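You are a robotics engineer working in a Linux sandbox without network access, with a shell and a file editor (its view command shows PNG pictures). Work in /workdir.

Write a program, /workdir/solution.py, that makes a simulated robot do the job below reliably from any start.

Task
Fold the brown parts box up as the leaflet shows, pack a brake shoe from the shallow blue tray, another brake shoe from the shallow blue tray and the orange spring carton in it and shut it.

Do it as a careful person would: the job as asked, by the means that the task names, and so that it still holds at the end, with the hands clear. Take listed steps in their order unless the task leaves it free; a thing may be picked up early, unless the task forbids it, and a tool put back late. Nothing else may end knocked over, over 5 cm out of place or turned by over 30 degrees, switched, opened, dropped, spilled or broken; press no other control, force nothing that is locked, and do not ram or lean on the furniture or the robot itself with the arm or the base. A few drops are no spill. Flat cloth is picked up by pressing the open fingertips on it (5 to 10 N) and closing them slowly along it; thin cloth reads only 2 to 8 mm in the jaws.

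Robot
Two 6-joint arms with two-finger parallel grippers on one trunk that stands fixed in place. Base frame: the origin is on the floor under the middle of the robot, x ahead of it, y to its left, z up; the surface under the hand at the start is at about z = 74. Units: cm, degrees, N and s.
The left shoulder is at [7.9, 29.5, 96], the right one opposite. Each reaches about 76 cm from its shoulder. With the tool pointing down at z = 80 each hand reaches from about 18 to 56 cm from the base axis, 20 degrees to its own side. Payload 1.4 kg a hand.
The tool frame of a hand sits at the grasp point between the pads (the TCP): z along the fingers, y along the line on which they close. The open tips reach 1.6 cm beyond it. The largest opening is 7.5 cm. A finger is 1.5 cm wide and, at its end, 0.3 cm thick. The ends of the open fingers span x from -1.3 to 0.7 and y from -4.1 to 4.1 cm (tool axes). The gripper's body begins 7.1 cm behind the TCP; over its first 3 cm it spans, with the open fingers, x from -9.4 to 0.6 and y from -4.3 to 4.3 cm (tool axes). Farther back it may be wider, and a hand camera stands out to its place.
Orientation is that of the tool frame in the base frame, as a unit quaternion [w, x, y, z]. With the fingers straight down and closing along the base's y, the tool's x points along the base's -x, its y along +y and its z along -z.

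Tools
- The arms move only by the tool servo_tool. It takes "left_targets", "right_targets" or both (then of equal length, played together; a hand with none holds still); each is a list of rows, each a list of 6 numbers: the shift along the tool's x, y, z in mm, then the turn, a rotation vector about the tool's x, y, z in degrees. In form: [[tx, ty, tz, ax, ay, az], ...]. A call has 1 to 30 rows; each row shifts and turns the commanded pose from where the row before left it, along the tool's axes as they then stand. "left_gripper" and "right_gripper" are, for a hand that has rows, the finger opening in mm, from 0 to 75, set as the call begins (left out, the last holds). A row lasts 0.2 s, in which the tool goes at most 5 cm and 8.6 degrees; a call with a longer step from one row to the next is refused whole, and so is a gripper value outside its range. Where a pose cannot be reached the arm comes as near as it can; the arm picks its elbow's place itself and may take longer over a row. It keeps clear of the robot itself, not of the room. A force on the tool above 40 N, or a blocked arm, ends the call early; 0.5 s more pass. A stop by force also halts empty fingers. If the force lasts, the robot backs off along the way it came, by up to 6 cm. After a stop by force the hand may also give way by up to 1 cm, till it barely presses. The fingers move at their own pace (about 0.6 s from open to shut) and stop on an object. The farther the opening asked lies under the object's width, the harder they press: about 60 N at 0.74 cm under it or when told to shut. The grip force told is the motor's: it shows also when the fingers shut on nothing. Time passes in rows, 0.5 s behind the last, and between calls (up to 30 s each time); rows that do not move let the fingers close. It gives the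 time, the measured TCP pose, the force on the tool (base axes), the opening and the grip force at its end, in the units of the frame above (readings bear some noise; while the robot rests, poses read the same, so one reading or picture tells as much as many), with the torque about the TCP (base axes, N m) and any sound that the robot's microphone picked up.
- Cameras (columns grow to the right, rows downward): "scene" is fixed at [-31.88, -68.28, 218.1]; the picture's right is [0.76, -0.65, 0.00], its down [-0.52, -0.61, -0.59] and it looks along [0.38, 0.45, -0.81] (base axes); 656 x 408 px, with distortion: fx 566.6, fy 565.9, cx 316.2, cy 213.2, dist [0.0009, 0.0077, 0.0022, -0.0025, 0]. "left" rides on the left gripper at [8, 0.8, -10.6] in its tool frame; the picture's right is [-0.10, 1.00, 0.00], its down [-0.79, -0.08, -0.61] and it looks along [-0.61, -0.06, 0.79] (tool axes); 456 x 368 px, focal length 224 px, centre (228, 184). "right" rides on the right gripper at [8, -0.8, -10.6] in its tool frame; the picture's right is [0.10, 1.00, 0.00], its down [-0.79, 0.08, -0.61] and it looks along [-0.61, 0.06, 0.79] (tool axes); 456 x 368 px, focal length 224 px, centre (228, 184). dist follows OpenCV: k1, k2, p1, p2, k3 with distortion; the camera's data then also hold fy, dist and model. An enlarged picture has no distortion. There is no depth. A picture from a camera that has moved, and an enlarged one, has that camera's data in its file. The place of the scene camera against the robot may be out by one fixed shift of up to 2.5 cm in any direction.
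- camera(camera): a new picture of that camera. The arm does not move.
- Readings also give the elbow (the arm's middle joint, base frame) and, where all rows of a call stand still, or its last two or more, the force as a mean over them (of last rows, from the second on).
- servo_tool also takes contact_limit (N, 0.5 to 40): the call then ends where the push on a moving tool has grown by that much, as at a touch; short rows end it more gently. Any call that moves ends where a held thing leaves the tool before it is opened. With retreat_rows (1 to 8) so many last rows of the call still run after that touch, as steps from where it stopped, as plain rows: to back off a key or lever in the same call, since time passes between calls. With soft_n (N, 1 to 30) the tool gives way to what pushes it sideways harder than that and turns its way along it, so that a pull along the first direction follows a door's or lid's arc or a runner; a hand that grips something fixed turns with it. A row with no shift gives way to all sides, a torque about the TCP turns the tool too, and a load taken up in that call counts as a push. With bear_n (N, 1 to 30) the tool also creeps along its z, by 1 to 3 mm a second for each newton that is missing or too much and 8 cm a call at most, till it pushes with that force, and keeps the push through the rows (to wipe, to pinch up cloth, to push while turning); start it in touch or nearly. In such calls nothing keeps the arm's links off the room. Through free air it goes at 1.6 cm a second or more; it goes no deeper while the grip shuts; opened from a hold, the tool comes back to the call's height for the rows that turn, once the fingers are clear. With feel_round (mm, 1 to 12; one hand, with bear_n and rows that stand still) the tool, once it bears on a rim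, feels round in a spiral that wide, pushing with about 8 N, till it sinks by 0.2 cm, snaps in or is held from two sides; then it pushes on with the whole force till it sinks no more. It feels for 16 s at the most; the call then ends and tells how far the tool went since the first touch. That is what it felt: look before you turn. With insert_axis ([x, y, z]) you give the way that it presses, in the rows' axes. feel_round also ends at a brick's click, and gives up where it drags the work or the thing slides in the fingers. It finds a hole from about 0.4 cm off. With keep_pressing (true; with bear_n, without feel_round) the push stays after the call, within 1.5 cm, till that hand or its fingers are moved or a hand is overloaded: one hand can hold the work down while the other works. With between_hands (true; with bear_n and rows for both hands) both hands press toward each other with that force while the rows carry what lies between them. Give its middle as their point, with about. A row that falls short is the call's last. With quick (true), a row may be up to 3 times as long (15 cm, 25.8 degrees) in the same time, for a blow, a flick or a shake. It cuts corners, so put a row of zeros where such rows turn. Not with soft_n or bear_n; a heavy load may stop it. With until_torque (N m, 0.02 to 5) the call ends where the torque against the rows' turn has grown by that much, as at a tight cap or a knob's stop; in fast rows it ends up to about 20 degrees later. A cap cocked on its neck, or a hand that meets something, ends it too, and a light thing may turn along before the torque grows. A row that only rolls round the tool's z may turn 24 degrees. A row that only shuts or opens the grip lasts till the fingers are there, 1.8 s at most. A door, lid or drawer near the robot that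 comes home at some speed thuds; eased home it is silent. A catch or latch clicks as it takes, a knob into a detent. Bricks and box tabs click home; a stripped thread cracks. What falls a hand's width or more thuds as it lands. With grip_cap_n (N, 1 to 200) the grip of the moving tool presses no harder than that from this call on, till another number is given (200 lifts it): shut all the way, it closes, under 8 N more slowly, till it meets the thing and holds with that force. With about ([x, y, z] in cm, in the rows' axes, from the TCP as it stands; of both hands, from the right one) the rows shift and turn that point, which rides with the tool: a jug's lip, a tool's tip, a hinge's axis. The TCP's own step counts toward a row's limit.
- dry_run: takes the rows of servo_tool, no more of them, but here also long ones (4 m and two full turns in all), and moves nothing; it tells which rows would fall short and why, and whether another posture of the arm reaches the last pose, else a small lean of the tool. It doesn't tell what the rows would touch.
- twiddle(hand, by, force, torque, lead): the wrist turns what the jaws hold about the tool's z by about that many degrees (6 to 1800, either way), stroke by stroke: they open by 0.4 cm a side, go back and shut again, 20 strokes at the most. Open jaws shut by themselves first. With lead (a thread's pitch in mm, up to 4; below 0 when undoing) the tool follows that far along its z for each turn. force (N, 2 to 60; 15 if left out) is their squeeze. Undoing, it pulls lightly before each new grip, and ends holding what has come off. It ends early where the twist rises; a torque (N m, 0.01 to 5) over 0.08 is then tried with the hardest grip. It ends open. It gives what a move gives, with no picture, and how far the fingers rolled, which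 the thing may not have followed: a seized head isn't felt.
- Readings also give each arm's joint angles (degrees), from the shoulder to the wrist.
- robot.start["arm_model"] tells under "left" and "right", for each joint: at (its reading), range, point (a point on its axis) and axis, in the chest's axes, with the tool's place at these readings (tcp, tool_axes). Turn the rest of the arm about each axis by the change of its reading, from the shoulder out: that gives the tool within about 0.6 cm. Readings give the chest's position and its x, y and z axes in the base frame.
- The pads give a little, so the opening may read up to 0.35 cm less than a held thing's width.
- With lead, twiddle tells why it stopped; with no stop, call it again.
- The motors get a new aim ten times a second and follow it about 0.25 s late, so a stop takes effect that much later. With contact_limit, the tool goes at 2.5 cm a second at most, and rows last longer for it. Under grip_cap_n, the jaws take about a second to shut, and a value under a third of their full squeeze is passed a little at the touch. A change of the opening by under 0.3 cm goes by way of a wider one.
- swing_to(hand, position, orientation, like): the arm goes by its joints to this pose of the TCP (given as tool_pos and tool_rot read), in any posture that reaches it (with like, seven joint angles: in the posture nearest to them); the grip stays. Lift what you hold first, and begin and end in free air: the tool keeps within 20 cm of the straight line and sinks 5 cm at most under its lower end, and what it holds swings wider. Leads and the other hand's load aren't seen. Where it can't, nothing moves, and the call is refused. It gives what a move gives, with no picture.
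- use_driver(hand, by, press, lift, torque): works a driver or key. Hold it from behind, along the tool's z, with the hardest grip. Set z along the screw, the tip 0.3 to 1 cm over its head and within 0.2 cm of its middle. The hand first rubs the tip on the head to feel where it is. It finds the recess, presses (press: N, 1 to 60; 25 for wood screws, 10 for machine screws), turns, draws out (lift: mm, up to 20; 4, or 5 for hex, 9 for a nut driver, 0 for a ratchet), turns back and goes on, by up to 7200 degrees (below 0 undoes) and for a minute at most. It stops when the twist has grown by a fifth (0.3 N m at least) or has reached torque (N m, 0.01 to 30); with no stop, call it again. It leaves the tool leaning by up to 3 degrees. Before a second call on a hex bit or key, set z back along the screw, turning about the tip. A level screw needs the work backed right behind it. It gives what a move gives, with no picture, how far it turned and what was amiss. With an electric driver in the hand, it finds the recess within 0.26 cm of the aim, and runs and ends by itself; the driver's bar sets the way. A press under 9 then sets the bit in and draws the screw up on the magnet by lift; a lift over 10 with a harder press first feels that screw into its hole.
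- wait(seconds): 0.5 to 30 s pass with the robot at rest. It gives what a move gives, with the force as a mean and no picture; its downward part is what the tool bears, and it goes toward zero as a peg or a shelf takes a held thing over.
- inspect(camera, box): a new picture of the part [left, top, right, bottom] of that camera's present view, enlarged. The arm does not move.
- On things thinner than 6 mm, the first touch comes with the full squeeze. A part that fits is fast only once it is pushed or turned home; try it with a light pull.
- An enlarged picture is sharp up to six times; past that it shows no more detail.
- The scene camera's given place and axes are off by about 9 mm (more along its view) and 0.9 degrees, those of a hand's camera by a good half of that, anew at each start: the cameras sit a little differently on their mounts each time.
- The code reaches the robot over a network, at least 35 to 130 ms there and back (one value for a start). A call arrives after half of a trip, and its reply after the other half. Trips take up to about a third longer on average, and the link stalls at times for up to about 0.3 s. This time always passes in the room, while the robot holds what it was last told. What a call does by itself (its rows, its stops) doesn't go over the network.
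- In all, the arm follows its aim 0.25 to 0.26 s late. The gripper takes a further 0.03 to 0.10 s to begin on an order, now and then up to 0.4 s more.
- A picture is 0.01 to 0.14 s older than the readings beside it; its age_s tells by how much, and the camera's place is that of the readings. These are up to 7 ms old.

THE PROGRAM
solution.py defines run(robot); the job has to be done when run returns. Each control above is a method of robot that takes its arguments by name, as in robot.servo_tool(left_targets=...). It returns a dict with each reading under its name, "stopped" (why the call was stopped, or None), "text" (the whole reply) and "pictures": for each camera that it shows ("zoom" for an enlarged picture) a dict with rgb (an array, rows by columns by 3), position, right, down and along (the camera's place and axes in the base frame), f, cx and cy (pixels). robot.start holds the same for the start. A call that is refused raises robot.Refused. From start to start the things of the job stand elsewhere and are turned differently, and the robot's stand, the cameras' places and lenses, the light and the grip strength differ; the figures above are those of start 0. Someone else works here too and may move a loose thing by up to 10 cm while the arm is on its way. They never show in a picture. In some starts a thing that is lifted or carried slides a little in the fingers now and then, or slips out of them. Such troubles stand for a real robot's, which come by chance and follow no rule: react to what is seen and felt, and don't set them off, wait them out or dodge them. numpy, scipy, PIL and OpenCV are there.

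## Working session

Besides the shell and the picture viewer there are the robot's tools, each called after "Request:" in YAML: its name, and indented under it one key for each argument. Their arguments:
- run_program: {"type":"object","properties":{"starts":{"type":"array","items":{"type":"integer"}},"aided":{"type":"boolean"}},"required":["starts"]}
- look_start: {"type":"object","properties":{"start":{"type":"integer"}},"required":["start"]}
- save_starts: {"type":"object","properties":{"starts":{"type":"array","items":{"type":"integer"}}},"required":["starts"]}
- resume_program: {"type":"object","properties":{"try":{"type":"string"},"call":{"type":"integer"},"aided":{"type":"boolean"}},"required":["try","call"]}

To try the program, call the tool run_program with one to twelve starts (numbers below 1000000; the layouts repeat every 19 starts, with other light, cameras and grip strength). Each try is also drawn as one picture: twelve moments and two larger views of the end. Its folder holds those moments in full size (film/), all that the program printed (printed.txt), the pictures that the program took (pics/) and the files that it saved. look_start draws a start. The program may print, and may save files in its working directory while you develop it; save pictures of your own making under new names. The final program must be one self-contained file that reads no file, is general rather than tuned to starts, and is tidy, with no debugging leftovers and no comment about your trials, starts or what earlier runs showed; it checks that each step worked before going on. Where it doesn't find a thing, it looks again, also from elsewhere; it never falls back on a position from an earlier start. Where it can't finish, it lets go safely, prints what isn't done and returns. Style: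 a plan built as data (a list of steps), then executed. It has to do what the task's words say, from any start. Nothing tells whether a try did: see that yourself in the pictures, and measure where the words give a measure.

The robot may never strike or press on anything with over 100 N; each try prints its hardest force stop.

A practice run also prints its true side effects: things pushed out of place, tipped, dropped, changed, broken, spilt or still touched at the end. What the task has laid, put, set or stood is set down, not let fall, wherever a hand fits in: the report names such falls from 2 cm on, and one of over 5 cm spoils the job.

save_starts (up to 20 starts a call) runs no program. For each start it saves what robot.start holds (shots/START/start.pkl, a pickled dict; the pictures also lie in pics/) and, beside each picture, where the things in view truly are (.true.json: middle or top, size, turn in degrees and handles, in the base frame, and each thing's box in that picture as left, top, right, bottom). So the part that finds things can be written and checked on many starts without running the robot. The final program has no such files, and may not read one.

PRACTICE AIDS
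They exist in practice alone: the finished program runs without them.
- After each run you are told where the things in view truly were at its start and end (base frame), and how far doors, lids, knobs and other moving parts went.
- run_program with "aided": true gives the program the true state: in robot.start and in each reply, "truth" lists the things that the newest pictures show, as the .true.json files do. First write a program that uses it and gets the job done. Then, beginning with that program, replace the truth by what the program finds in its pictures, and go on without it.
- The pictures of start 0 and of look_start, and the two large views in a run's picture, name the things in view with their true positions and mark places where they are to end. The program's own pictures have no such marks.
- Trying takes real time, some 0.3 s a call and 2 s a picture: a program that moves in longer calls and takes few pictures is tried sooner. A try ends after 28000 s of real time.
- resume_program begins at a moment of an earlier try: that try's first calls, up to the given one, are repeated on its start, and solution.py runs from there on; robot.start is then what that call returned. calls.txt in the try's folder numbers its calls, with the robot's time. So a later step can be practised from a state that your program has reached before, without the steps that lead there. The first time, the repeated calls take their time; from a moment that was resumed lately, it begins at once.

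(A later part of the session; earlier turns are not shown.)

Request:
run_program:
  starts: [121,123,109,125,126,127,128,129,130,131,142,143]
  aided: true

```text
start 121: the program ran to its end; ended at 1261 s after 634 calls; force stops 1, the hardest at 40 N; side effects: none; picture: runs/103_start121/film.png
truly, at the start (base frame, cm): brown parts box middle [30.8, 20.2, 74.1], turned 7.0 degrees; brake shoe middle [37.7, -17.6, 75.4], turned -86.0 degrees; brown parts box inside top [30.8, 20.4, 74.3], turned 7.0 degrees; brake shoe middle [47.1, -16.2, 75.4], turned -79.0 degrees; orange spring carton middle [28.4, -18.9, 75.4], turned -86.0 degrees; shallow blue tray middle [37.8, -17.6, 74.5], turned -82.0 degrees; brown parts box inner wall middle [33.1, 2.9, 74.1], turned to -0.0 degrees (shut 90.0, open 0.0); brown parts box wall top middle [32.8, 5.7, 74.1], turned to -0.0 degrees (shut 90.0, open 0.0); brown parts box front wall middle [32.4, 8.6, 74.1], turned to -0.0 degrees (shut 90.0, open 0.0); brown parts box left side middle [18.7, 18.6, 74.1], turned to 0.0 degrees (shut 90.0, open 0.0); brown parts box left front ear middle [20.3, 7.0, 74.1], turned to -0.0 degrees (shut 90.0, open 0.0); brown parts box right side middle [43.0, 21.8, 74.1], turned to 0.0 degrees (shut 90.0, open 0.0); brown parts box back wall middle [29.3, 31.9, 74.1], turned to -0.0 degrees (shut 90.0, open 0.0); brown parts box right front ear middle [44.5, 10.2, 74.1], turned to -0.0 degrees (shut 90.0, open 0.0); brown parts box right back ear middle [41.4, 33.4, 74.1], turned to 0.0 degrees (shut 90.0, open 0.0); brown parts box lid middle [27.9, 43.0, 74.1], turned to 0.0 degrees (shut 90.0, open 0.0)
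truly, at the end (base frame, cm): brown parts box middle [34.4, 14.2, 74.1], turned -3.0 degrees; brown parts box inside top [34.4, 14.4, 74.3], turned -3.0 degrees; brown parts box back wall middle [34.9, 23.5, 76.7], turned to 87.6 degrees (shut 90.0, open 0.0); brown parts box lid middle [34.5, 14.9, 78.9], turned to 94.5 degrees (shut 90.0, open 0.0); shallow blue tray middle [37.8, -17.6, 74.5], turned -82.0 degrees; brown parts box left lid wing middle [25.3, 15.1, 76.9], turned to 89.6 degrees (shut 90.0, open 0.0); brown parts box left side middle [24.8, 14.7, 76.7], turned to 89.6 degrees (shut 90.0, open 0.0); brown parts box right side middle [44.1, 13.7, 76.7], turned to 89.6 degrees (shut 90.0, open 0.0); brown parts box wall top middle [34.0, 5.4, 79.3], turned to 86.9 degrees (shut 90.0, open 0.0); brown parts box front wall middle [34.0, 5.1, 76.7], turned to 89.5 degrees (shut 90.0, open 0.0); brown parts box inner wall middle [34.0, 5.7, 76.8], turned to 93.3 degrees (shut 90.0, open 0.0); brown parts box left front ear middle [27.3, 5.7, 76.7], turned to 89.6 degrees (shut 90.0, open 0.0); box leaflet middle [62.7, 23.5, 87.3], turned -85.0 degrees; green t-shirt middle [30.5, -53.3, 79.3], its own corners (two of the hem, then the upper outer ends) [[37.1, -52.4, 74.6], [35.9, -49.8, 74.5], [39.2, -53.5, 74.5], [32.7, -42.7, 79.8]], the middle of its top edge [27.3, -49.6, 84.7], 11% lying open
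truly, parts that move: brown parts box inner wall turns from 90 (shut) to 0 (open) degrees: -0 at the start, -0 to 124.3 on the way, 93.3 at the end; brown parts box wall top turns from 90 (shut) to 0 (open) degrees: -0 at the start, -0.6 to 89.8 on the way, 86.9 at the end; brown parts box front wall turns from 90 (shut) to 0 (open) degrees: -0 at the start, -3.1 to 90.6 on the way, 89.5 at the end; brown parts box left side turns from 90 (shut) to 0 (open) degrees: 0 at the start, 0 to 149.9 on the way, 89.6 at the end; brown parts box left front ear turns from 90 (shut) to 0 (open) degrees: -0 at the start, -35.5 to 133.2 on the way, 89.6 at the end; brown parts box right side turns from 90 (shut) to 0 (open) degrees: 0 at the start, 0 to 152.9 on the way, 89.6 at the end; brown parts box back wall turns from 90 (shut) to 0 (open) degrees: -0 at the start, -1.1 to 90.5 on the way, 87.6 at the end; brown parts box right front ear turns from 90 (shut) to 0 (open) degrees: -0 at the start, -47.3 to 147.6 on the way, 89.6 at the end

start 123: the program ran to its end; ended at 1317 s after 664 calls; force stops 1, the hardest at 40 N; side effects: none; picture: runs/103_start123/film.png
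truly, at the start (base frame, cm): brown parts box middle [33.6, 25.7, 74.1], turned 12.0 degrees; brake shoe middle [45.1, -12.4, 75.4], turned -81.0 degrees; brown parts box inside top [33.6, 25.8, 74.3], turned 12.0 degrees; brake shoe middle [35.7, -13.4, 75.4], turned -88.0 degrees; green t-shirt middle [30.6, -48.3, 79.3], its own corners (two of the hem, then the upper outer ends) [[37.1, -47.4, 74.6], [35.9, -44.8, 74.5], [39.2, -48.5, 74.5], [32.7, -37.6, 79.8]], the middle of its top edge [27.3, -44.6, 84.7], 11% lying open; large white tub middle [43.5, -49.0, 78.2], turned -90.0 degrees; brown parts box right side middle [45.5, 28.3, 74.1], turned to 0.0 degrees (shut 90.0, open 0.0); brown parts box front wall middle [36.1, 14.2, 74.1], turned to -0.0 degrees (shut 90.0, open 0.0); red t-shirt middle [54.4, -48.4, 79.3], its own corners (two of the hem, then the upper outer ends) [[53.4, -41.9, 74.6], [50.8, -43.1, 74.5], [54.5, -39.8, 74.5], [43.7, -46.3, 79.8]], the middle of its top edge [50.7, -51.7, 84.7], 11% lying open; brown parts box right front ear middle [48.1, 16.8, 74.1], turned to -0.0 degrees (shut 90.0, open 0.0); brown parts box wall top middle [36.8, 11.4, 74.1], turned to -0.0 degrees (shut 90.0, open 0.0); box leaflet middle [59.8, 29.8, 87.3], turned -89.0 degrees; brown parts box back wall middle [31.1, 37.1, 74.1], turned to -0.0 degrees (shut 90.0, open 0.0); brown parts box inner wall middle [37.4, 8.6, 74.1], turned to -0.0 degrees (shut 90.0, open 0.0); brown parts box right back ear middle [43.0, 39.7, 74.1], turned to 0.0 degrees (shut 90.0, open 0.0); brown parts box left side middle [21.7, 23.0, 74.1], turned to 0.0 degrees (shut 90.0, open 0.0)
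truly, at the end (base frame, cm): brown parts box middle [35.5, 13.5, 74.1], turned -4.0 degrees; brown parts box inside top [35.5, 13.7, 74.3], turned -4.0 degrees; brown parts box back wall middle [36.1, 22.8, 76.7], turned to 87.6 degrees (shut 90.0, open 0.0); brown parts box lid middle [35.5, 14.2, 78.9], turned to 94.5 degrees (shut 90.0, open 0.0); shallow blue tray middle [35.7, -13.4, 74.5], turned -84.0 degrees; brown parts box left lid wing middle [26.3, 14.6, 76.9], turned to 88.7 degrees (shut 90.0, open 0.0); brown parts box left side middle [25.8, 14.1, 76.7], turned to 89.6 degrees (shut 90.0, open 0.0); brown parts box right side middle [45.1, 12.9, 76.7], turned to 89.6 degrees (shut 90.0, open 0.0); brown parts box wall top middle [34.9, 4.7, 79.3], turned to 81.6 degrees (shut 90.0, open 0.0); box leaflet middle [61.6, 29.7, 87.3], turned -91.0 degrees; brown parts box front wall middle [34.9, 4.3, 76.7], turned to 89.5 degrees (shut 90.0, open 0.0); brown parts box inner wall middle [34.9, 5.0, 76.8], turned to 98.2 degrees (shut 90.0, open 0.0); brown parts box left front ear middle [28.2, 5.1, 76.7], turned to 89.6 degrees (shut 90.0, open 0.0); green t-shirt middle [30.6, -48.3, 79.3], its own corners (two of the hem, then the upper outer ends) [[37.1, -47.4, 74.6], [35.9, -44.8, 74.5], [39.2, -48.5, 74.5], [32.7, -37.6, 79.8]], the middle of its top edge [27.3, -44.6, 84.7], 11% lying open; large white tub middle [43.5, -49.0, 78.2], turned -90.0 degrees; red t-shirt middle [54.4, -48.4, 79.3], its own corners (two of the hem, then the upper outer ends) [[53.4, -41.9, 74.6], [50.8, -43.1, 74.5], [54.5, -39.8, 74.5], [43.7, -46.3, 79.8]], the middle of its top edge [50.7, -51.7, 84.7], 11% lying open
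truly, parts that move: brown parts box right side turns from 90 (shut) to 0 (open) degrees: 0 at the start, 0 to 153 on the way, 89.6 at the end; brown parts box front wall turns from 90 (shut) to 0 (open) degrees: -0 at the start, -0.8 to 90.7 on the way, 89.5 at the end; brown parts box right front ear turns from 90 (shut) to 0 (open) degrees: -0 at the start, -47.7 to 142.2 on the way, 89.6 at the end; brown parts box wall top turns from 90 (shut) to 0 (open) degrees: -0 at the start, -0.6 to 82.9 on the way, 81.6 at the end; brown parts box back wall turns from 90 (shut) to 0 (open) degrees: -0 at the start, -0.4 to 90.5 on the way, 87.6 at the end; brown parts box inner wall turns from 90 (shut) to 0 (open) degrees: -0 at the start, -0 to 124 on the way, 98.2 at the end; brown parts box right back ear turns from 90 (shut) to 0 (open) degrees: 0 at the start, -48.1 to 146 on the way, 89.5 at the end; brown parts box left side turns from 90 (shut) to 0 (open) degrees: 0 at the start, 0 to 149.7 on the way, 89.6 at the end

start 109: the program ran to its end; ended at 1182 s after 586 calls; force stops 0; side effects: none; picture: runs/103_start109/film.png
truly, at the start (base frame, cm): brown parts box middle [25.9, 13.6, 74.1], turned -1.0 degrees; brake shoe middle [33.3, -22.2, 75.4], turned -84.0 degrees; brown parts box inside top [25.9, 13.8, 74.3], turned -1.0 degrees; brake shoe middle [42.7, -20.5, 75.4], turned -77.0 degrees; orange spring carton middle [24.0, -23.9, 75.4], turned -84.0 degrees; brown parts box right side middle [38.1, 13.4, 74.1], turned to 0.0 degrees (shut 90.0, open 0.0); shallow blue tray middle [33.4, -22.2, 74.5], turned -80.0 degrees; brown parts box front wall middle [25.8, 1.9, 74.1], turned to -0.0 degrees (shut 90.0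, open 0.0); brown parts box right front ear middle [38.0, 1.7, 74.1], turned to -0.0 degrees (shut 90.0, open 0.0); brown parts box back wall middle [26.1, 25.3, 74.1], turned to -0.0 degrees (shut 90.0, open 0.0); brown parts box right back ear middle [38.3, 25.1, 74.1], turned to 0.0 degrees (shut 90.0, open 0.0); brown parts box wall top middle [25.7, -1.0, 74.1], turned to -0.0 degrees (shut 90.0, open 0.0); brown parts box inner wall middle [25.7, -3.9, 74.1], turned to -0.0 degrees (shut 90.0, open 0.0); brown parts box left side middle [13.7, 13.8, 74.1], turned to -0.0 degrees (shut 90.0, open 0.0); brown parts box left front ear middle [13.6, 2.0, 74.1], turned to -0.0 degrees (shut 90.0, open 0.0); brown parts box left back ear middle [13.9, 25.4, 74.1], turned to 0.0 degrees (shut 90.0, open 0.0)
truly, at the end (base frame, cm): brown parts box middle [35.2, 13.5, 74.1], turned -4.0 degrees; brown parts box inside top [35.3, 13.7, 74.3], turned -4.0 degrees; brown parts box back wall middle [35.9, 22.7, 76.7], turned to 87.7 degrees (shut 90.0, open 0.0); brown parts box lid middle [35.3, 14.2, 78.9], turned to 94.5 degrees (shut 90.0, open 0.0); shallow blue tray middle [33.4, -22.2, 74.5], turned -80.0 degrees; brown parts box right side middle [44.9, 12.8, 76.7], turned to 89.6 degrees (shut 90.0, open 0.0); brown parts box left side middle [25.6, 14.2, 76.7], turned to 89.6 degrees (shut 90.0, open 0.0); brown parts box wall top middle [34.6, 4.7, 79.3], turned to 82.1 degrees (shut 90.0, open 0.0); brown parts box front wall middle [34.6, 4.3, 76.7], turned to 89.5 degrees (shut 90.0, open 0.0); brown parts box inner wall middle [34.6, 5.0, 76.8], turned to 97.1 degrees (shut 90.0, open 0.0); brown parts box left front ear middle [27.9, 5.2, 76.7], turned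 to 89.6 degrees (shut 90.0, open 0.0); box leaflet middle [67.9, 7.1, 87.3], turned -79.0 degrees
truly, parts that move: brown parts box right side turns from 90 (shut) to 0 (open) degrees: 0 at the start, 0 to 153.1 on the way, 89.6 at the end; brown parts box front wall turns from 90 (shut) to 0 (open) degrees: -0 at the start, -0.4 to 90.6 on the way, 89.5 at the end; brown parts box right front ear turns from 90 (shut) to 0 (open) degrees: -0 at the start, -47.9 to 147.5 on the way, 89.6 at the end; brown parts box back wall turns from 90 (shut) to 0 (open) degrees: -0 at the start, -1.7 to 90.5 on the way, 87.7 at the end; brown parts box right back ear turns from 90 (shut) to 0 (open) degrees: 0 at the start, -48.3 to 148 on the way, 89.4 at the end; brown parts box wall top turns from 90 (shut) to 0 (open) degrees: -0 at the start, -0.9 to 82.9 on the way, 82.1 at the end; brown parts box inner wall turns from 90 (shut) to 0 (open) degrees: -0 at the start, -0 to 125.1 on the way, 97.1 at the end; brown parts box left side turns from 90 (shut) to 0 (open) degrees: -0 at the start, -0 to 150.1 on the way, 89.6 at the end

start 125: the program ran to its end; ended at 1196 s after 589 calls; force stops 0; side effects: none; picture: runs/103_start125/film.png
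truly, at the start (base frame, cm): brown parts box middle [45.2, 24.9, 74.1], turned 31.0 degrees; brake shoe middle [47.0, -11.4, 75.4], turned -106.0 degrees; brown parts box inside top [45.1, 25.0, 74.3], turned 31.0 degrees; brake shoe middle [56.3, -13.4, 75.4], turned -99.0 degrees; orange spring carton middle [37.7, -9.4, 75.4], turned -106.0 degrees; brown parts box left side middle [34.8, 18.5, 74.1], turned to 0.0 degrees (shut 90.0, open 0.0); green t-shirt middle [45.6, -48.3, 79.3], its own corners (two of the hem, then the upper outer ends) [[52.1, -47.4, 74.6], [50.9, -44.8, 74.5], [54.2, -48.4, 74.5], [47.7, -37.6, 79.8]], the middle of its top edge [42.3, -44.6, 84.7], 11% lying open; brown parts box left back ear middle [28.7, 28.5, 74.1], turned to 0.0 degrees (shut 90.0, open 0.0); brown parts box left front ear middle [40.9, 8.5, 74.1], turned to -0.0 degrees (shut 90.0, open 0.0); brown parts box back wall middle [39.1, 34.9, 74.1], turned to -0.0 degrees (shut 90.0, open 0.0); brown parts box front wall middle [51.3, 14.9, 74.1], turned to -0.0 degrees (shut 90.0, open 0.0); brown parts box left lid wing middle [23.5, 38.9, 74.1], turned to 0.0 degrees (shut 90.0, open 0.0); brown parts box wall top middle [52.8, 12.4, 74.1], turned to -0.0 degrees (shut 90.0, open 0.0); brown parts box inner wall middle [54.3, 10.0, 74.1], turned to -0.0 degrees (shut 90.0, open 0.0); brown parts box lid middle [33.2, 44.4, 74.1], turned to -0.0 degrees (shut 90.0, open 0.0); large white tub middle [58.5, -49.0, 78.2], turned -90.0 degrees
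truly, at the end (base frame, cm): brown parts box middle [35.1, 14.4, 74.1], turned 3.0 degrees; brown parts box inside top [35.1, 14.5, 74.3], turned 3.0 degrees; brown parts box back wall middle [34.6, 23.6, 76.7], turned to 87.7 degrees (shut 90.0, open 0.0); brown parts box lid middle [35.0, 15.1, 78.9], turned to 94.5 degrees (shut 90.0, open 0.0); brown parts box left lid wing middle [25.8, 14.3, 76.9], turned to 88.0 degrees (shut 90.0, open 0.0); brown parts box right side middle [44.7, 14.9, 76.7], turned to 89.6 degrees (shut 90.0, open 0.0); brown parts box left side middle [25.4, 13.9, 76.7], turned to 89.6 degrees (shut 90.0, open 0.0); brown parts box wall top middle [35.5, 5.5, 79.3], turned to 83.0 degrees (shut 90.0, open 0.0); brown parts box left front ear middle [28.8, 5.2, 76.7], turned to 89.6 degrees (shut 90.0, open 0.0); shallow blue tray middle [47.1, -11.6, 74.5], turned -102.0 degrees; brown parts box front wall middle [35.6, 5.2, 76.7], turned to 89.5 degrees (shut 90.0, open 0.0); brown parts box inner wall middle [35.5, 5.9, 76.8], turned to 96.1 degrees (shut 90.0, open 0.0); green t-shirt middle [45.6, -48.3, 79.3], its own corners (two of the hem, then the upper outer ends) [[52.1, -47.4, 74.6], [50.9, -44.8, 74.5], [54.2, -48.4, 74.5], [47.7, -37.6, 79.8]], the middle of its top edge [42.3, -44.6, 84.7], 11% lying open
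truly, parts that move: brown parts box left side turns from 90 (shut) to 0 (open) degrees: 0 at the start, 0 to 150.3 on the way, 89.6 at the end; brown parts box left back ear turns from 90 (shut) to 0 (open) degrees: 0 at the start, -37.8 to 147.3 on the way, 89.8 at the end; brown parts box left front ear turns from 90 (shut) to 0 (open) degrees: -0 at the start, -37.4 to 134 on the way, 89.6 at the end; brown parts box back wall turns from 90 (shut) to 0 (open) degrees: -0 at the start, -1.8 to 90.5 on the way, 87.7 at the end; brown parts box front wall turns from 90 (shut) to 0 (open) degrees: -0 at the start, -2 to 90.7 on the way, 89.5 at the end; brown parts box left lid wing turns from 90 (shut) to 0 (open) degrees: 0 at the start, 0 to 151.5 on the way, 88 at the end; brown parts box wall top turns from 90 (shut) to 0 (open) degrees: -0 at the start, -0.6 to 83.7 on the way, 83 at the end; brown parts box inner wall turns from 90 (shut) to 0 (open) degrees: -0 at the start, -0 to 124.5 on the way, 96.1 at the end

start 126: the program ran to its end; ended at 1182 s after 582 calls; force stops 0; side effects: none; picture: runs/103_start126/film.png
truly, at the start (base frame, cm): brown parts box middle [33.1, 17.9, 74.1], turned -4.0 degrees; brake shoe middle [37.2, -21.4, 75.4], turned 109.0 degrees; brown parts box inside top [33.1, 18.1, 74.3], turned -4.0 degrees; brake shoe middle [46.3, -18.7, 75.4], turned 102.0 degrees; orange spring carton middle [55.4, -16.1, 75.4], turned 102.0 degrees; green t-shirt middle [35.5, -53.3, 79.3], its own corners (two of the hem, then the upper outer ends) [[42.1, -52.4, 74.6], [40.9, -49.8, 74.5], [44.2, -53.5, 74.5], [37.7, -42.7, 79.8]], the middle of its top edge [32.3, -49.6, 84.7], 11% lying open; large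 white tub middle [48.5, -54.0, 78.2], turned -90.0 degrees; brown parts box front wall middle [32.4, 6.2, 74.1], turned to -0.0 degrees (shut 90.0, open 0.0); brown parts box wall top middle [32.2, 3.3, 74.1], turned to -0.0 degrees (shut 90.0, open 0.0); brown parts box left side middle [20.9, 18.7, 74.1], turned to 0.0 degrees (shut 90.0, open 0.0); brown parts box left front ear middle [20.2, 7.0, 74.1], turned to -0.0 degrees (shut 90.0, open 0.0); brown parts box inner wall middle [32.0, 0.5, 74.1], turned to -0.0 degrees (shut 90.0, open 0.0); brown parts box right side middle [45.3, 17.1, 74.1], turned to 0.0 degrees (shut 90.0, open 0.0); brown parts box right front ear middle [44.5, 5.4, 74.1], turned to -0.0 degrees (shut 90.0, open 0.0); brown parts box back wall middle [33.9, 29.6, 74.1], turned to -0.0 degrees (shut 90.0, open 0.0); red t-shirt middle [59.3, -53.4, 79.3], its own corners (two of the hem, then the upper outer ends) [[58.4, -46.9, 74.6], [55.8, -48.1, 74.5], [59.5, -44.8, 74.5], [48.7, -51.3, 79.8]], the middle of its top edge [55.6, -56.7, 84.7], 11% lying open
truly, at the end (base frame, cm): brown parts box middle [33.8, 14.3, 74.1], turned -3.0 degrees; brown parts box inside top [33.8, 14.5, 74.3], turned -3.0 degrees; brown parts box back wall middle [34.4, 23.6, 76.7], turned to 88.0 degrees (shut 90.0, open 0.0); brown parts box lid middle [33.9, 15.0, 78.9], turned to 94.1 degrees (shut 90.0, open 0.0); brown parts box left lid wing middle [24.6, 15.3, 76.9], turned to 89.1 degrees (shut 90.0, open 0.0); brown parts box left side middle [24.2, 14.9, 76.7], turned to 89.6 degrees (shut 90.0, open 0.0); brown parts box right side middle [43.5, 13.8, 76.7], turned to 89.6 degrees (shut 90.0, open 0.0); brown parts box wall top middle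 [33.3, 5.5, 79.3], turned to 83.4 degrees (shut 90.0, open 0.0); brown parts box front wall middle [33.3, 5.2, 76.7], turned to 89.5 degrees (shut 90.0, open 0.0); shallow blue tray middle [46.2, -18.7, 74.5], turned 106.0 degrees; brown parts box inner wall middle [33.3, 5.9, 76.8], turned to 95.7 degrees (shut 90.0, open 0.0); brown parts box left front ear middle [26.6, 5.9, 76.7], turned to 89.6 degrees (shut 90.0, open 0.0); box leaflet middle [68.2, 20.9, 87.3], turned -79.0 degrees; green t-shirt middle [35.5, -53.3, 79.3], its own corners (two of the hem, then the upper outer ends) [[42.1, -52.4, 74.6], [40.9, -49.8, 74.5], [44.2, -53.5, 74.5], [37.7, -42.7, 79.8]], the middle of its top edge [32.3, -49.6, 84.7], 11% lying open
truly, parts that move: brown parts box front wall turns from 90 (shut) to 0 (open) degrees: -0 at the start, -4.2 to 90.6 on the way, 89.5 at the end; brown parts box wall top turns from 90 (shut) to 0 (open) degrees: -0 at the start, -0.7 to 84.1 on the way, 83.4 at the end; brown parts box left side turns from 90 (shut) to 0 (open) degrees: 0 at the start, 0 to 150.3 on the way, 89.6 at the end; brown parts box left front ear turns from 90 (shut) to 0 (open) degrees: -0 at the start, -37.3 to 134.9 on the way, 89.6 at the end; brown parts box inner wall turns from 90 (shut) to 0 (open) degrees: -0 at the start, -0 to 125 on the way, 95.7 at the end; brown parts box right side turns from 90 (shut) to 0 (open) degrees: 0 at the start, 0 to 153 on the way, 89.6 at the end; brown parts box right front ear turns from 90 (shut) to 0 (open) degrees: -0 at the start, -47.6 to 147.7 on the way, 89.6 at the end; brown parts box back wall turns from 90 (shut) to 0 (open) degrees: -0 at the start, -1.8 to 90.5 on the way, 88 at the end

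start 127: the program ran to its end; ended at 1238 s after 638 calls; force stops 0; side effects: none; picture: runs/103_start127/film.png
truly, at the start (base frame, cm): brown parts box middle [28.9, 23.2, 74.1], turned -20.0 degrees; brake shoe middle [47.2, -15.0, 75.4], turned -97.0 degrees; brown parts box inside top [28.9, 23.3, 74.3], turned -20.0 degrees; brake shoe middle [37.8, -13.4, 75.4], turned -104.0 degrees; orange spring carton middle [28.5, -11.8, 75.4], turned -104.0 degrees; brown parts box right side middle [40.4, 19.0, 74.1], turned to 0.0 degrees (shut 90.0, open 0.0); shallow blue tray middle [37.9, -13.4, 74.5], turned -100.0 degrees; brown parts box right front ear middle [36.3, 8.0, 74.1], turned to -0.0 degrees (shut 90.0, open 0.0); brown parts box front wall middle [24.9, 12.2, 74.1], turned to -0.0 degrees (shut 90.0, open 0.0); brown parts box wall top middle [23.9, 9.5, 74.1], turned to -0.0 degrees (shut 90.0, open 0.0); brown parts box inner wall middle [22.9, 6.8, 74.1], turned to -0.0 degrees (shut 90.0, open 0.0); brown parts box right back ear middle [44.4, 30.0, 74.1], turned to 0.0 degrees (shut 90.0, open 0.0); brown parts box back wall middle [32.9, 34.2, 74.1], turned to -0.0 degrees (shut 90.0, open 0.0); brown parts box left side middle [17.4, 27.4, 74.1], turned to 0.0 degrees (shut 90.0, open 0.0); brown parts box left back ear middle [21.4, 38.3, 74.1], turned to 0.0 degrees (shut 90.0, open 0.0); box leaflet middle [65.7, 25.0, 87.3], turned -96.0 degrees
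truly, at the end (base frame, cm): brown parts box middle [33.4, 14.5, 74.1], turned -3.0 degrees; brown parts box inside top [33.4, 14.7, 74.3], turned -3.0 degrees; brown parts box back wall middle [33.9, 23.7, 76.7], turned to 87.6 degrees (shut 90.0, open 0.0); brown parts box lid middle [33.4, 15.2, 78.9], turned to 94.5 degrees (shut 90.0, open 0.0); shallow blue tray middle [37.9, -13.4, 74.5], turned -100.0 degrees; brown parts box left lid wing middle [24.2, 15.5, 76.9], turned to 89.2 degrees (shut 90.0, open 0.0); brown parts box right side middle [43.0, 13.9, 76.7], turned to 89.7 degrees (shut 90.0, open 0.0); brown parts box left side middle [23.7, 15.0, 76.7], turned to 89.6 degrees (shut 90.0, open 0.0); brown parts box wall top middle [32.9, 5.7, 79.3], turned to 86.5 degrees (shut 90.0, open 0.0); brown parts box front wall middle [32.8, 5.3, 76.7], turned to 89.4 degrees (shut 90.0, open 0.0); brown parts box inner wall middle [32.9, 6.0, 76.8], turned to 92.7 degrees (shut 90.0, open 0.0); brown parts box left front ear middle [26.1, 6.0, 76.7], turned to 89.6 degrees (shut 90.0, open 0.0); brown parts box right front ear middle [39.6, 5.3, 76.7], turned to 89.6 degrees (shut 90.0, open 0.0); box leaflet middle [65.7, 25.0, 87.3], turned -96.0 degrees; green t-shirt middle [30.6, -48.3, 79.3], its own corners (two of the hem, then the upper outer ends) [[37.1, -47.4, 74.6], [35.9, -44.8, 74.5], [39.2, -48.5, 74.5], [32.7, -37.6, 79.8]], the middle of its top edge [27.3, -44.6, 84.7], 11% lying open; large white tub middle [43.5, -49.0, 78.2], turned -90.0 degrees
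truly, parts that move: brown parts box right side turns from 90 (shut) to 0 (open) degrees: 0 at the start, 0 to 152.4 on the way, 89.7 at the end; brown parts box right front ear turns from 90 (shut) to 0 (open) degrees: -0 at the start, -45.6 to 147 on the way, 89.6 at the end; brown parts box front wall turns from 90 (shut) to 0 (open) degrees: -0 at the start, -1.6 to 90.6 on the way, 89.4 at the end; brown parts box wall top turns from 90 (shut) to 0 (open) degrees: -0 at the start, -0.6 to 87.3 on the way, 86.5 at the end; brown parts box inner wall turns from 90 (shut) to 0 (open) degrees: -0 at the start, -0 to 123.7 on the way, 92.7 at the end; brown parts box right back ear turns from 90 (shut) to 0 (open) degrees: 0 at the start, -46.1 to 148.5 on the way, 89.5 at the end; brown parts box back wall turns from 90 (shut) to 0 (open) degrees: -0 at the start, -0.6 to 90.5 on the way, 87.6 at the end; brown parts box left side turns from 90 (shut) to 0 (open) degrees: 0 at the start, -0.2 to 149.4 on the way, 89.6 at the end

start 128: the program ran to its end; ended at 1193 s after 591 calls; force stops 0; side effects: none; picture: runs/103_start128/film.png
truly, at the start (base frame, cm): brown parts box middle [25.9, 13.6, 74.1], turned -1.0 degrees; brake shoe middle [33.3, -22.2, 75.4], turned -84.0 degrees; brown parts box inside top [25.9, 13.8, 74.3], turned -1.0 degrees; brake shoe middle [42.7, -20.5, 75.4], turned -77.0 degrees; orange spring carton middle [24.0, -23.9, 75.4], turned -84.0 degrees; brown parts box right side middle [38.1, 13.4, 74.1], turned to 0.0 degrees (shut 90.0, open 0.0); shallow blue tray middle [33.4, -22.2, 74.5], turned -80.0 degrees; brown parts box front wall middle [25.8, 1.9, 74.1], turned to -0.0 degrees (shut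 90.0, open 0.0); brown parts box right front ear middle [38.0, 1.7, 74.1], turned to -0.0 degrees (shut 90.0, open 0.0); brown parts box back wall middle [26.1, 25.3, 74.1], turned to -0.0 degrees (shut 90.0, open 0.0); brown parts box wall top middle [25.7, -1.0, 74.1], turned to -0.0 degrees (shut 90.0, open 0.0); brown parts box right back ear middle [38.3, 25.1, 74.1], turned to 0.0 degrees (shut 90.0, open 0.0); brown parts box inner wall middle [25.7, -3.9, 74.1], turned to -0.0 degrees (shut 90.0, open 0.0); brown parts box left side middle [13.7, 13.8, 74.1], turned to -0.0 degrees (shut 90.0, open 0.0); brown parts box lid middle [26.2, 36.5, 74.1], turned to 0.0 degrees (shut 90.0, open 0.0); brown parts box right lid wing middle [37.4, 36.7, 74.1], turned to 0.0 degrees (shut 90.0, open 0.0)
truly, at the end (base frame, cm): brown parts box middle [35.5, 13.5, 74.1], turned -4.0 degrees; brown parts box inside top [35.5, 13.6, 74.3], turned -4.0 degrees; brown parts box back wall middle [36.1, 22.7, 76.7], turned to 88.0 degrees (shut 90.0, open 0.0); brown parts box lid middle [35.5, 14.1, 78.9], turned to 94.2 degrees (shut 90.0, open 0.0); shallow blue tray middle [33.3, -22.2, 74.5], turned -80.0 degrees; brown parts box left lid wing middle [26.3, 14.5, 76.9], turned to 89.2 degrees (shut 90.0, open 0.0); brown parts box wall top middle [34.9, 4.6, 79.3], turned to 79.7 degrees (shut 90.0, open 0.0); brown parts box right side middle [45.1, 12.8, 76.7], turned to 89.6 degrees (shut 90.0, open 0.0); brown parts box left side middle [25.8, 14.1, 76.7], turned to 89.6 degrees (shut 90.0, open 0.0); brown parts box front wall middle [34.9, 4.3, 76.7], turned to 89.5 degrees (shut 90.0, open 0.0); brown parts box inner wall middle [34.9, 5.0, 76.9], turned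 to 99.3 degrees (shut 90.0, open 0.0); brown parts box left front ear middle [28.2, 5.1, 76.7], turned to 89.6 degrees (shut 90.0, open 0.0); box leaflet middle [67.9, 7.1, 87.3], turned -79.0 degrees
truly, parts that move: brown parts box right side turns from 90 (shut) to 0 (open) degrees: 0 at the start, 0 to 153.1 on the way, 89.6 at the end; brown parts box front wall turns from 90 (shut) to 0 (open) degrees: -0 at the start, -3.3 to 90.6 on the way, 89.5 at the end; brown parts box right front ear turns from 90 (shut) to 0 (open) degrees: -0 at the start, -48.2 to 147.8 on the way, 89.6 at the end; brown parts box back wall turns from 90 (shut) to 0 (open) degrees: -0 at the start, -1.7 to 90.5 on the way, 88 at the end; brown parts box wall top turns from 90 (shut) to 0 (open) degrees: -0 at the start, -0.6 to 80.5 on the way, 79.7 at the end; brown parts box right back ear turns from 90 (shut) to 0 (open) degrees: 0 at the start, -48.6 to 148 on the way, 89.5 at the end; brown parts box inner wall turns from 90 (shut) to 0 (open) degrees: -0 at the start, -0 to 123.8 on the way, 99.3 at the end; brown parts box left side turns from 90 (shut) to 0 (open) degrees: -0 at the start, -0 to 149.9 on the way, 89.6 at the end

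start 129: the program ran to its end; ended at 1275 s after 637 calls; force stops 0; side effects: none; picture: runs/103_start129/film.png
truly, at the start (base frame, cm): brown parts box middle [28.7, 26.6, 74.1], turned 19.0 degrees; brake shoe middle [30.4, -14.8, 75.4], turned -178.0 degrees; brown parts box inside top [28.6, 26.8, 74.3], turned 19.0 degrees; brake shoe middle [31.4, -24.2, 75.4], turned -171.0 degrees; orange spring carton middle [29.4, -5.3, 75.4], turned -178.0 degrees; brown parts box front wall middle [32.5, 15.6, 74.1], turned to -0.0 degrees (shut 90.0, open 0.0); brown parts box wall top middle [33.4, 12.8, 74.1], turned to -0.0 degrees (shut 90.0, open 0.0); brown parts box right side middle [40.2, 30.6, 74.1], turned to 0.0 degrees (shut 90.0, open 0.0); shallow blue tray middle [30.4, -14.8, 74.5], turned -174.0 degrees; brown parts box left side middle [17.1, 22.6, 74.1], turned to 0.0 degrees (shut 90.0, open 0.0); brown parts box right front ear middle [44.0, 19.5, 74.1], turned to -0.0 degrees (shut 90.0, open 0.0); brown parts box inner wall middle [34.4, 10.2, 74.1], turned to 0.0 degrees (shut 90.0, open 0.0); brown parts box back wall middle [24.8, 37.7, 74.1], turned to -0.0 degrees (shut 90.0, open 0.0); brown parts box left front ear middle [21.0, 11.5, 74.1], turned to -0.0 degrees (shut 90.0, open 0.0); brown parts box right back ear middle [36.4, 41.7, 74.1], turned to 0.0 degrees (shut 90.0, open 0.0); brown parts box lid middle [21.2, 48.3, 74.1], turned to -0.0 degrees (shut 90.0, open 0.0)
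truly, at the end (base frame, cm): brown parts box middle [33.5, 14.8, 74.1], turned -3.0 degrees; brown parts box inside top [33.5, 15.0, 74.3], turned -3.0 degrees; brown parts box back wall middle [33.9, 24.0, 76.7], turned to 87.7 degrees (shut 90.0, open 0.0); brown parts box lid middle [33.5, 15.5, 78.9], turned to 94.5 degrees (shut 90.0, open 0.0); shallow blue tray middle [30.8, -16.0, 74.5], turned -175.0 degrees; brown parts box left lid wing middle [24.3, 15.7, 76.9], turned to 89.3 degrees (shut 90.0, open 0.0); brown parts box left side middle [23.8, 15.2, 76.7], turned to 89.6 degrees (shut 90.0, open 0.0); brown parts box right side middle [43.2, 14.3, 76.7], turned to 89.6 degrees (shut 90.0, open 0.0); brown parts box wall top middle [33.1, 5.9, 79.3], turned to 84.5 degrees (shut 90.0, open 0.0); brown parts box front wall middle [33.1, 5.6, 76.7], turned to 89.5 degrees (shut 90.0, open 0.0); brown parts box inner wall middle [33.1, 6.3, 76.8], turned to 94.6 degrees (shut 90.0, open 0.0); brown parts box left front ear middle [26.4, 6.3, 76.7], turned to 89.6 degrees (shut 90.0, open 0.0); brown parts box right front ear middle [39.8, 5.6, 76.7], turned to 89.6 degrees (shut 90.0, open 0.0); box leaflet middle [65.4, 17.6, 87.3], turned -79.0 degrees; green t-shirt middle [30.6, -48.3, 79.3], its own corners (two of the hem, then the upper outer ends) [[37.1, -47.4, 74.6], [35.9, -44.8, 74.5], [39.2, -48.5, 74.5], [32.7, -37.6, 79.8]], the middle of its top edge [27.3, -44.6, 84.7], 11% lying open; large white tub middle [43.5, -49.0, 78.2], turned -90.0 degrees
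truly, parts that move: brown parts box front wall turns from 90 (shut) to 0 (open) degrees: -0 at the start, -2.9 to 90.6 on the way, 89.5 at the end; brown parts box wall top turns from 90 (shut) to 0 (open) degrees: -0 at the start, -0.8 to 85.2 on the way, 84.5 at the end; brown parts box right side turns from 90 (shut) to 0 (open) degrees: 0 at the start, 0 to 152.4 on the way, 89.6 at the end; brown parts box left side turns from 90 (shut) to 0 (open) degrees: 0 at the start, -0.2 to 149.7 on the way, 89.6 at the end; brown parts box right front ear turns from 90 (shut) to 0 (open) degrees: -0 at the start, -45.4 to 147.9 on the way, 89.6 at the end; brown parts box inner wall turns from 90 (shut) to 0 (open) degrees: 0 at the start, 0 to 124.3 on the way, 94.6 at the end; brown parts box back wall turns from 90 (shut) to 0 (open) degrees: -0 at the start, -0.7 to 90.5 on the way, 87.7 at the end; brown parts box left front ear turns from 90 (shut) to 0 (open) degrees: -0 at the start, -34.5 to 132.6 on the way, 89.6 at the end

start 130: the program ran to its end; ended at 1167 s after 584 calls; force stops 0; side effects: none; picture: runs/103_start130/film.png
truly, at the start (base frame, cm): brown parts box middle [34.6, 24.8, 74.1], turned -34.0 degrees; brake shoe middle [50.9, -12.8, 75.4], turned -82.0 degrees; brown parts box inside top [34.7, 25.0, 74.3], turned -34.0 degrees; brake shoe middle [41.5, -13.7, 75.4], turned -89.0 degrees; orange spring carton middle [32.0, -14.5, 75.4], turned -89.0 degrees; shallow blue tray middle [41.5, -13.7, 74.5], turned -85.0 degrees; brown parts box right front ear middle [38.3, 8.3, 74.1], turned to -0.0 degrees (shut 90.0, open 0.0); brown parts box front wall middle [28.1, 15.0, 74.1], turned to -0.0 degrees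 (shut 90.0, open 0.0); brown parts box wall top middle [26.5, 12.6, 74.1], turned to -0.0 degrees (shut 90.0, open 0.0); brown parts box inner wall middle [25.0, 10.3, 74.1], turned to -0.0 degrees (shut 90.0, open 0.0); brown parts box left front ear middle [18.0, 21.8, 74.1], turned to -0.0 degrees (shut 90.0, open 0.0); brown parts box left side middle [24.5, 31.6, 74.1], turned to 0.0 degrees (shut 90.0, open 0.0); brown parts box right side middle [44.8, 18.1, 74.1], turned to 0.0 degrees (shut 90.0, open 0.0); brown parts box back wall middle [41.1, 34.6, 74.1], turned to -0.0 degrees (shut 90.0, open 0.0); brown parts box left back ear middle [30.9, 41.3, 74.1], turned to 0.0 degrees (shut 90.0, open 0.0); brown parts box right back ear middle [51.3, 27.8, 74.1], turned to 0.0 degrees (shut 90.0, open 0.0)
truly, at the end (base frame, cm): brown parts box middle [35.0, 14.1, 74.1], turned -3.0 degrees; brown parts box inside top [35.0, 14.3, 74.3], turned -3.0 degrees; brown parts box back wall middle [35.5, 23.4, 76.7], turned to 87.6 degrees (shut 90.0, open 0.0); brown parts box lid middle [35.0, 14.8, 78.9], turned to 94.5 degrees (shut 90.0, open 0.0); shallow blue tray middle [41.4, -13.7, 74.5], turned -85.0 degrees; brown parts box left lid wing middle [25.8, 15.1, 76.9], turned to 89.2 degrees (shut 90.0, open 0.0); brown parts box left side middle [25.3, 14.7, 76.7], turned to 89.6 degrees (shut 90.0, open 0.0); brown parts box right side middle [44.6, 13.5, 76.7], turned to 89.6 degrees (shut 90.0, open 0.0); brown parts box wall top middle [34.4, 5.3, 79.3], turned to 82.8 degrees (shut 90.0, open 0.0); brown parts box front wall middle [34.4, 4.9, 76.7], turned to 89.5 degrees (shut 90.0, open 0.0); brown parts box inner wall middle [34.5, 5.7, 76.8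], turned to 96.4 degrees (shut 90.0, open 0.0); brown parts box left front ear middle [27.7, 5.7, 76.7], turned to 89.6 degrees (shut 90.0, open 0.0); brown parts box right front ear middle [41.2, 4.9, 76.7], turned to 89.6 degrees (shut 90.0, open 0.0); green t-shirt middle [35.5, -48.3, 79.3], its own corners (two of the hem, then the upper outer ends) [[42.1, -47.4, 74.6], [40.9, -44.8, 74.5], [44.2, -48.5, 74.5], [37.7, -37.7, 79.8]], the middle of its top edge [32.3, -44.6, 84.7], 11% lying open; box leaflet middle [72.9, 22.6, 87.3], turned -89.0 degrees; large white tub middle [48.5, -49.0, 78.2], turned -90.0 degrees
truly, parts that move: brown parts box right front ear turns from 90 (shut) to 0 (open) degrees: -0 at the start, -46.6 to 147.3 on the way, 89.6 at the end; brown parts box front wall turns from 90 (shut) to 0 (open) degrees: -0 at the start, -2.4 to 90.6 on the way, 89.5 at the end; brown parts box wall top turns from 90 (shut) to 0 (open) degrees: -0 at the start, -0.7 to 83.6 on the way, 82.8 at the end; brown parts box inner wall turns from 90 (shut) to 0 (open) degrees: -0 at the start, -0 to 129 on the way, 96.4 at the end; brown parts box left front ear turns from 90 (shut) to 0 (open) degrees: -0 at the start, -33.1 to 135.9 on the way, 89.6 at the end; brown parts box left side turns from 90 (shut) to 0 (open) degrees: 0 at the start, 0 to 149.3 on the way, 89.6 at the end; brown parts box right side turns from 90 (shut) to 0 (open) degrees: 0 at the start, 0 to 152.7 on the way, 89.6 at the end; brown parts box back wall turns from 90 (shut) to 0 (open) degrees: -0 at the start, -1.9 to 90.5 on the way, 87.6 at the end

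start 131: the program ran to its end; ended at 1209 s after 614 calls; force stops 0; side effects: none; picture: runs/103_start131/film.png
truly, at the start (base frame, cm): brown parts box middle [38.0, 22.6, 74.1], turned 8.0 degrees; brake shoe middle [48.4, -15.6, 75.4], turned -87.0 degrees; brown parts box inside top [37.9, 22.8, 74.3], turned 8.0 degrees; brake shoe middle [38.9, -15.7, 75.4], turned -94.0 degrees; orange spring carton middle [29.5, -15.8, 75.4], turned -94.0 degrees; shallow blue tray middle [38.9, -15.7, 74.5], turned -90.0 degrees; brown parts box left side middle [25.9, 21.0, 74.1], turned to 0.0 degrees (shut 90.0, open 0.0); brown parts box left front ear middle [27.5, 9.3, 74.1], turned to -0.0 degrees (shut 90.0, open 0.0); brown parts box inner wall middle [40.4, 5.3, 74.1], turned to -0.0 degrees (shut 90.0, open 0.0); brown parts box front wall middle [39.6, 11.0, 74.1], turned to -0.0 degrees (shut 90.0, open 0.0); brown parts box wall top middle [40.0, 8.2, 74.1], turned to -0.0 degrees (shut 90.0, open 0.0); brown parts box left back ear middle [24.3, 32.5, 74.1], turned to 0.0 degrees (shut 90.0, open 0.0); brown parts box back wall middle [36.3, 34.2, 74.1], turned to -0.0 degrees (shut 90.0, open 0.0); brown parts box right side middle [50.1, 24.3, 74.1], turned to 0.0 degrees (shut 90.0, open 0.0); brown parts box right front ear middle [51.7, 12.7, 74.1], turned to -0.0 degrees (shut 90.0, open 0.0); brown parts box right back ear middle [48.4, 35.9, 74.1], turned to 0.0 degrees (shut 90.0, open 0.0)
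truly, at the end (base frame, cm): brown parts box middle [34.8, 13.6, 74.1], turned -4.0 degrees; brown parts box inside top [34.8, 13.8, 74.3], turned -4.0 degrees; brown parts box back wall middle [35.4, 22.9, 76.7], turned to 87.7 degrees (shut 90.0, open 0.0); brown parts box lid middle [34.8, 14.3, 78.9], turned to 94.5 degrees (shut 90.0, open 0.0); shallow blue tray middle [38.9, -15.7, 74.5], turned -90.0 degrees; brown parts box left lid wing middle [25.6, 14.7, 76.9], turned to 89.4 degrees (shut 90.0, open 0.0); brown parts box left side middle [25.1, 14.3, 76.7], turned to 89.6 degrees (shut 90.0, open 0.0); brown parts box right side middle [44.4, 13.0, 76.7], turned to 89.6 degrees (shut 90.0, open 0.0); brown parts box wall top middle [34.2, 4.8, 79.3], turned to 80.6 degrees (shut 90.0, open 0.0); brown parts box front wall middle [34.2, 4.5, 76.7], turned to 89.5 degrees (shut 90.0, open 0.0); brown parts box inner wall middle [34.2, 5.2, 76.9], turned to 98.5 degrees (shut 90.0, open 0.0); brown parts box left front ear middle [27.5, 5.2, 76.7], turned to 89.6 degrees (shut 90.0, open 0.0); box leaflet middle [67.2, 18.3, 87.3], turned -82.0 degrees; green t-shirt middle [35.5, -48.3, 79.3], its own corners (two of the hem, then the upper outer ends) [[42.1, -47.4, 74.6], [40.9, -44.8, 74.5], [44.2, -48.5, 74.5], [37.7, -37.7, 79.8]], the middle of its top edge [32.3, -44.6, 84.7], 11% lying open; large white tub middle [48.5, -49.0, 78.2], turned -90.0 degrees
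truly, parts that move: brown parts box left side turns from 90 (shut) to 0 (open) degrees: 0 at the start, 0 to 149.9 on the way, 89.6 at the end; brown parts box left front ear turns from 90 (shut) to 0 (open) degrees: -0 at the start, -35.4 to 133.1 on the way, 89.6 at the end; brown parts box inner wall turns from 90 (shut) to 0 (open) degrees: -0 at the start, -0 to 123 on the way, 98.5 at the end; brown parts box front wall turns from 90 (shut) to 0 (open) degrees: -0 at the start, -1.8 to 90.6 on the way, 89.5 at the end; brown parts box wall top turns from 90 (shut) to 0 (open) degrees: -0 at the start, -0.4 to 81.4 on the way, 80.6 at the end; brown parts box left back ear turns from 90 (shut) to 0 (open) degrees: 0 at the start, -35.9 to 147.2 on the way, 89.7 at the end; brown parts box back wall turns from 90 (shut) to 0 (open) degrees: -0 at the start, -0.7 to 90.5 on the way, 87.7 at the end; brown parts box right side turns from 90 (shut) to 0 (open) degrees: 0 at the start, 0 to 153.2 on the way, 89.6 at the end

start 142: the program ran to its end; ended at 1401 s after 695 calls; force stops 2, the hardest at 40 N; side effects: none; picture: runs/103_start142/film.png
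truly, at the start (base frame, cm): brown parts box middle [33.6, 25.6, 74.1], turned 12.0 degrees; brake shoe middle [45.1, -12.4, 75.4], turned -81.0 degrees; brown parts box inside top [33.6, 25.8, 74.3], turned 12.0 degrees; brake shoe middle [35.7, -13.5, 75.4], turned -88.0 degrees; orange spring carton middle [26.3, -14.5, 75.4], turned -88.0 degrees; shallow blue tray middle [35.7, -13.5, 74.5], turned -84.0 degrees; brown parts box right side middle [45.6, 28.3, 74.1], turned to 0.0 degrees (shut 90.0, open 0.0); brown parts box back wall middle [31.1, 37.1, 74.1], turned to -0.0 degrees (shut 90.0, open 0.0); brown parts box front wall middle [36.1, 14.2, 74.1], turned to -0.0 degrees (shut 90.0, open 0.0); brown parts box right back ear middle [43.0, 39.7, 74.1], turned to 0.0 degrees (shut 90.0, open 0.0); brown parts box left side middle [21.7, 23.0, 74.1], turned to 0.0 degrees (shut 90.0, open 0.0); brown parts box right front ear middle [48.1, 16.8, 74.1], turned to -0.0 degrees (shut 90.0, open 0.0); brown parts box wall top middle [36.8, 11.4, 74.1], turned to -0.0 degrees (shut 90.0, open 0.0); box leaflet middle [59.8, 29.8, 87.3], turned -89.0 degrees; brown parts box left back ear middle [19.2, 34.4, 74.1], turned to 0.0 degrees (shut 90.0, open 0.0); brown parts box inner wall middle [37.4, 8.6, 74.1], turned to -0.0 degrees (shut 90.0, open 0.0)
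truly, at the end (base frame, cm): brown parts box middle [35.5, 14.0, 74.1], turned -3.0 degrees; brown parts box inside top [35.5, 14.1, 74.3], turned -3.0 degrees; brown parts box back wall middle [36.0, 23.2, 76.7], turned to 87.6 degrees (shut 90.0, open 0.0); brown parts box lid middle [35.6, 14.7, 78.9], turned to 94.5 degrees (shut 90.0, open 0.0); shallow blue tray middle [35.8, -13.4, 74.5], turned -84.0 degrees; brown parts box left lid wing middle [26.3, 14.9, 76.9], turned to 89.1 degrees (shut 90.0, open 0.0); brown parts box right side middle [45.2, 13.4, 76.7], turned to 89.6 degrees (shut 90.0, open 0.0); brown parts box left side middle [25.9, 14.5, 76.7], turned to 89.6 degrees (shut 90.0, open 0.0); brown parts box wall top middle [35.0, 5.1, 79.3], turned to 80.9 degrees (shut 90.0, open 0.0); box leaflet middle [61.8, 29.6, 87.3], turned -92.0 degrees; brown parts box front wall middle [35.0, 4.8, 76.7], turned to 89.5 degrees (shut 90.0, open 0.0); brown parts box inner wall middle [35.0, 5.5, 76.8], turned to 98.2 degrees (shut 90.0, open 0.0); brown parts box left front ear middle [28.3, 5.5, 76.7], turned to 89.6 degrees (shut 90.0, open 0.0); brown parts box right front ear middle [41.8, 4.8, 76.7], turned to 89.6 degrees (shut 90.0, open 0.0); green t-shirt middle [30.5, -48.3, 79.3], its own corners (two of the hem, then the upper outer ends) [[37.1, -47.4, 74.6], [35.9, -44.8, 74.5], [39.2, -48.5, 74.5], [32.7, -37.7, 79.8]], the middle of its top edge [27.3, -44.6, 84.7], 11% lying open; large white tub middle [43.5, -49.0, 78.2], turned -90.0 degrees
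truly, parts that move: brown parts box right side turns from 90 (shut) to 0 (open) degrees: 0 at the start, 0 to 153.3 on the way, 89.6 at the end; brown parts box back wall turns from 90 (shut) to 0 (open) degrees: -0 at the start, -1.3 to 90.5 on the way, 87.6 at the end; brown parts box front wall turns from 90 (shut) to 0 (open) degrees: -0 at the start, -1.1 to 90.6 on the way, 89.5 at the end; brown parts box right back ear turns from 90 (shut) to 0 (open) degrees: 0 at the start, -49.2 to 148.1 on the way, 89.5 at the end; brown parts box left side turns from 90 (shut) to 0 (open) degrees: 0 at the start, 0 to 149.8 on the way, 89.6 at the end; brown parts box right front ear turns from 90 (shut) to 0 (open) degrees: -0 at the start, -48.8 to 147.8 on the way, 89.6 at the end; brown parts box wall top turns from 90 (shut) to 0 (open) degrees: -0 at the start, -0.7 to 81.8 on the way, 80.9 at the end; brown parts box left back ear turns from 90 (shut) to 0 (open) degrees: 0 at the start, -35.5 to 147.7 on the way, 89.7 at the end

start 143: the program ran to its end; ended at 1408 s after 703 calls; force stops 0; side effects: none; picture: runs/103_start143/film.png
truly, at the start (base frame, cm): brown parts box middle [30.0, 10.1, 74.1], turned 13.0 degrees; brake shoe middle [37.7, -29.0, 75.4], turned -97.0 degrees; brown parts box inside top [30.0, 10.3, 74.3], turned 13.0 degrees; brake shoe middle [47.2, -29.5, 75.4], turned -90.0 degrees; orange spring carton middle [28.2, -28.5, 75.4], turned -97.0 degrees; brown parts box front wall middle [32.6, -1.4, 74.1], turned to -0.0 degrees (shut 90.0, open 0.0); shallow blue tray middle [37.7, -29.0, 74.5], turned -93.0 degrees; brown parts box wall top middle [33.3, -4.2, 74.1], turned to -0.0 degrees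 (shut 90.0, open 0.0); brown parts box left front ear middle [20.7, -4.1, 74.1], turned to -0.0 degrees (shut 90.0, open 0.0); brown parts box left side middle [18.1, 7.4, 74.1], turned to 0.0 degrees (shut 90.0, open 0.0); brown parts box inner wall middle [33.9, -6.9, 74.1], turned to -0.0 degrees (shut 90.0, open 0.0); brown parts box right front ear middle [44.5, 1.3, 74.1], turned to -0.0 degrees (shut 90.0, open 0.0); brown parts box right side middle [41.9, 12.8, 74.1], turned to 0.0 degrees (shut 90.0, open 0.0); brown parts box back wall middle [27.4, 21.5, 74.1], turned to -0.0 degrees (shut 90.0, open 0.0); brown parts box left back ear middle [15.5, 18.8, 74.1], turned to 0.0 degrees (shut 90.0, open 0.0); brown parts box right back ear middle [39.3, 24.2, 74.1], turned to 0.0 degrees (shut 90.0, open 0.0)
truly, at the end (base frame, cm): brown parts box middle [35.3, 14.0, 74.1], turned -3.0 degrees; brown parts box inside top [35.3, 14.2, 74.3], turned -3.0 degrees; brown parts box back wall middle [35.8, 23.3, 76.7], turned to 87.6 degrees (shut 90.0, open 0.0); brown parts box lid middle [35.3, 14.7, 78.9], turned to 94.5 degrees (shut 90.0, open 0.0); brown parts box left side middle [25.6, 14.5, 76.7], turned to 89.6 degrees (shut 90.0, open 0.0); brown parts box right side middle [44.9, 13.5, 76.7], turned to 89.6 degrees (shut 90.0, open 0.0); brown parts box wall top middle [34.8, 5.2, 79.3], turned to 85.0 degrees (shut 90.0, open 0.0); brown parts box front wall middle [34.8, 4.9, 76.7], turned to 89.5 degrees (shut 90.0, open 0.0); shallow blue tray middle [37.7, -29.0, 74.5], turned -93.0 degrees; brown parts box inner wall middle [34.8, 5.6, 76.8], turned to 94.2 degrees (shut 90.0, open 0.0); brown parts box left front ear middle [28.1, 5.6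, 76.7], turned to 89.6 degrees (shut 90.0, open 0.0); brown parts box right front ear middle [41.5, 4.9, 76.7], turned to 89.6 degrees (shut 90.0, open 0.0); box leaflet middle [66.5, 5.4, 87.3], turned -70.0 degrees
truly, parts that move: brown parts box front wall turns from 90 (shut) to 0 (open) degrees: -0 at the start, -1.8 to 90.6 on the way, 89.5 at the end; brown parts box wall top turns from 90 (shut) to 0 (open) degrees: -0 at the start, -0.6 to 85.9 on the way, 85 at the end; brown parts box left front ear turns from 90 (shut) to 0 (open) degrees: -0 at the start, -37 to 131.1 on the way, 89.6 at the end; brown parts box left side turns from 90 (shut) to 0 (open) degrees: 0 at the start, 0 to 150.3 on the way, 89.6 at the end; brown parts box inner wall turns from 90 (shut) to 0 (open) degrees: -0 at the start, -0 to 124.5 on the way, 94.2 at the end; brown parts box right front ear turns from 90 (shut) to 0 (open) degrees: -0 at the start, -47.5 to 147.2 on the way, 89.6 at the end; brown parts box right side turns from 90 (shut) to 0 (open) degrees: 0 at the start, 0 to 152.9 on the way, 89.6 at the end; brown parts box back wall turns from 90 (shut) to 0 (open) degrees: -0 at the start, -1.6 to 90.5 on the way, 87.6 at the end
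```

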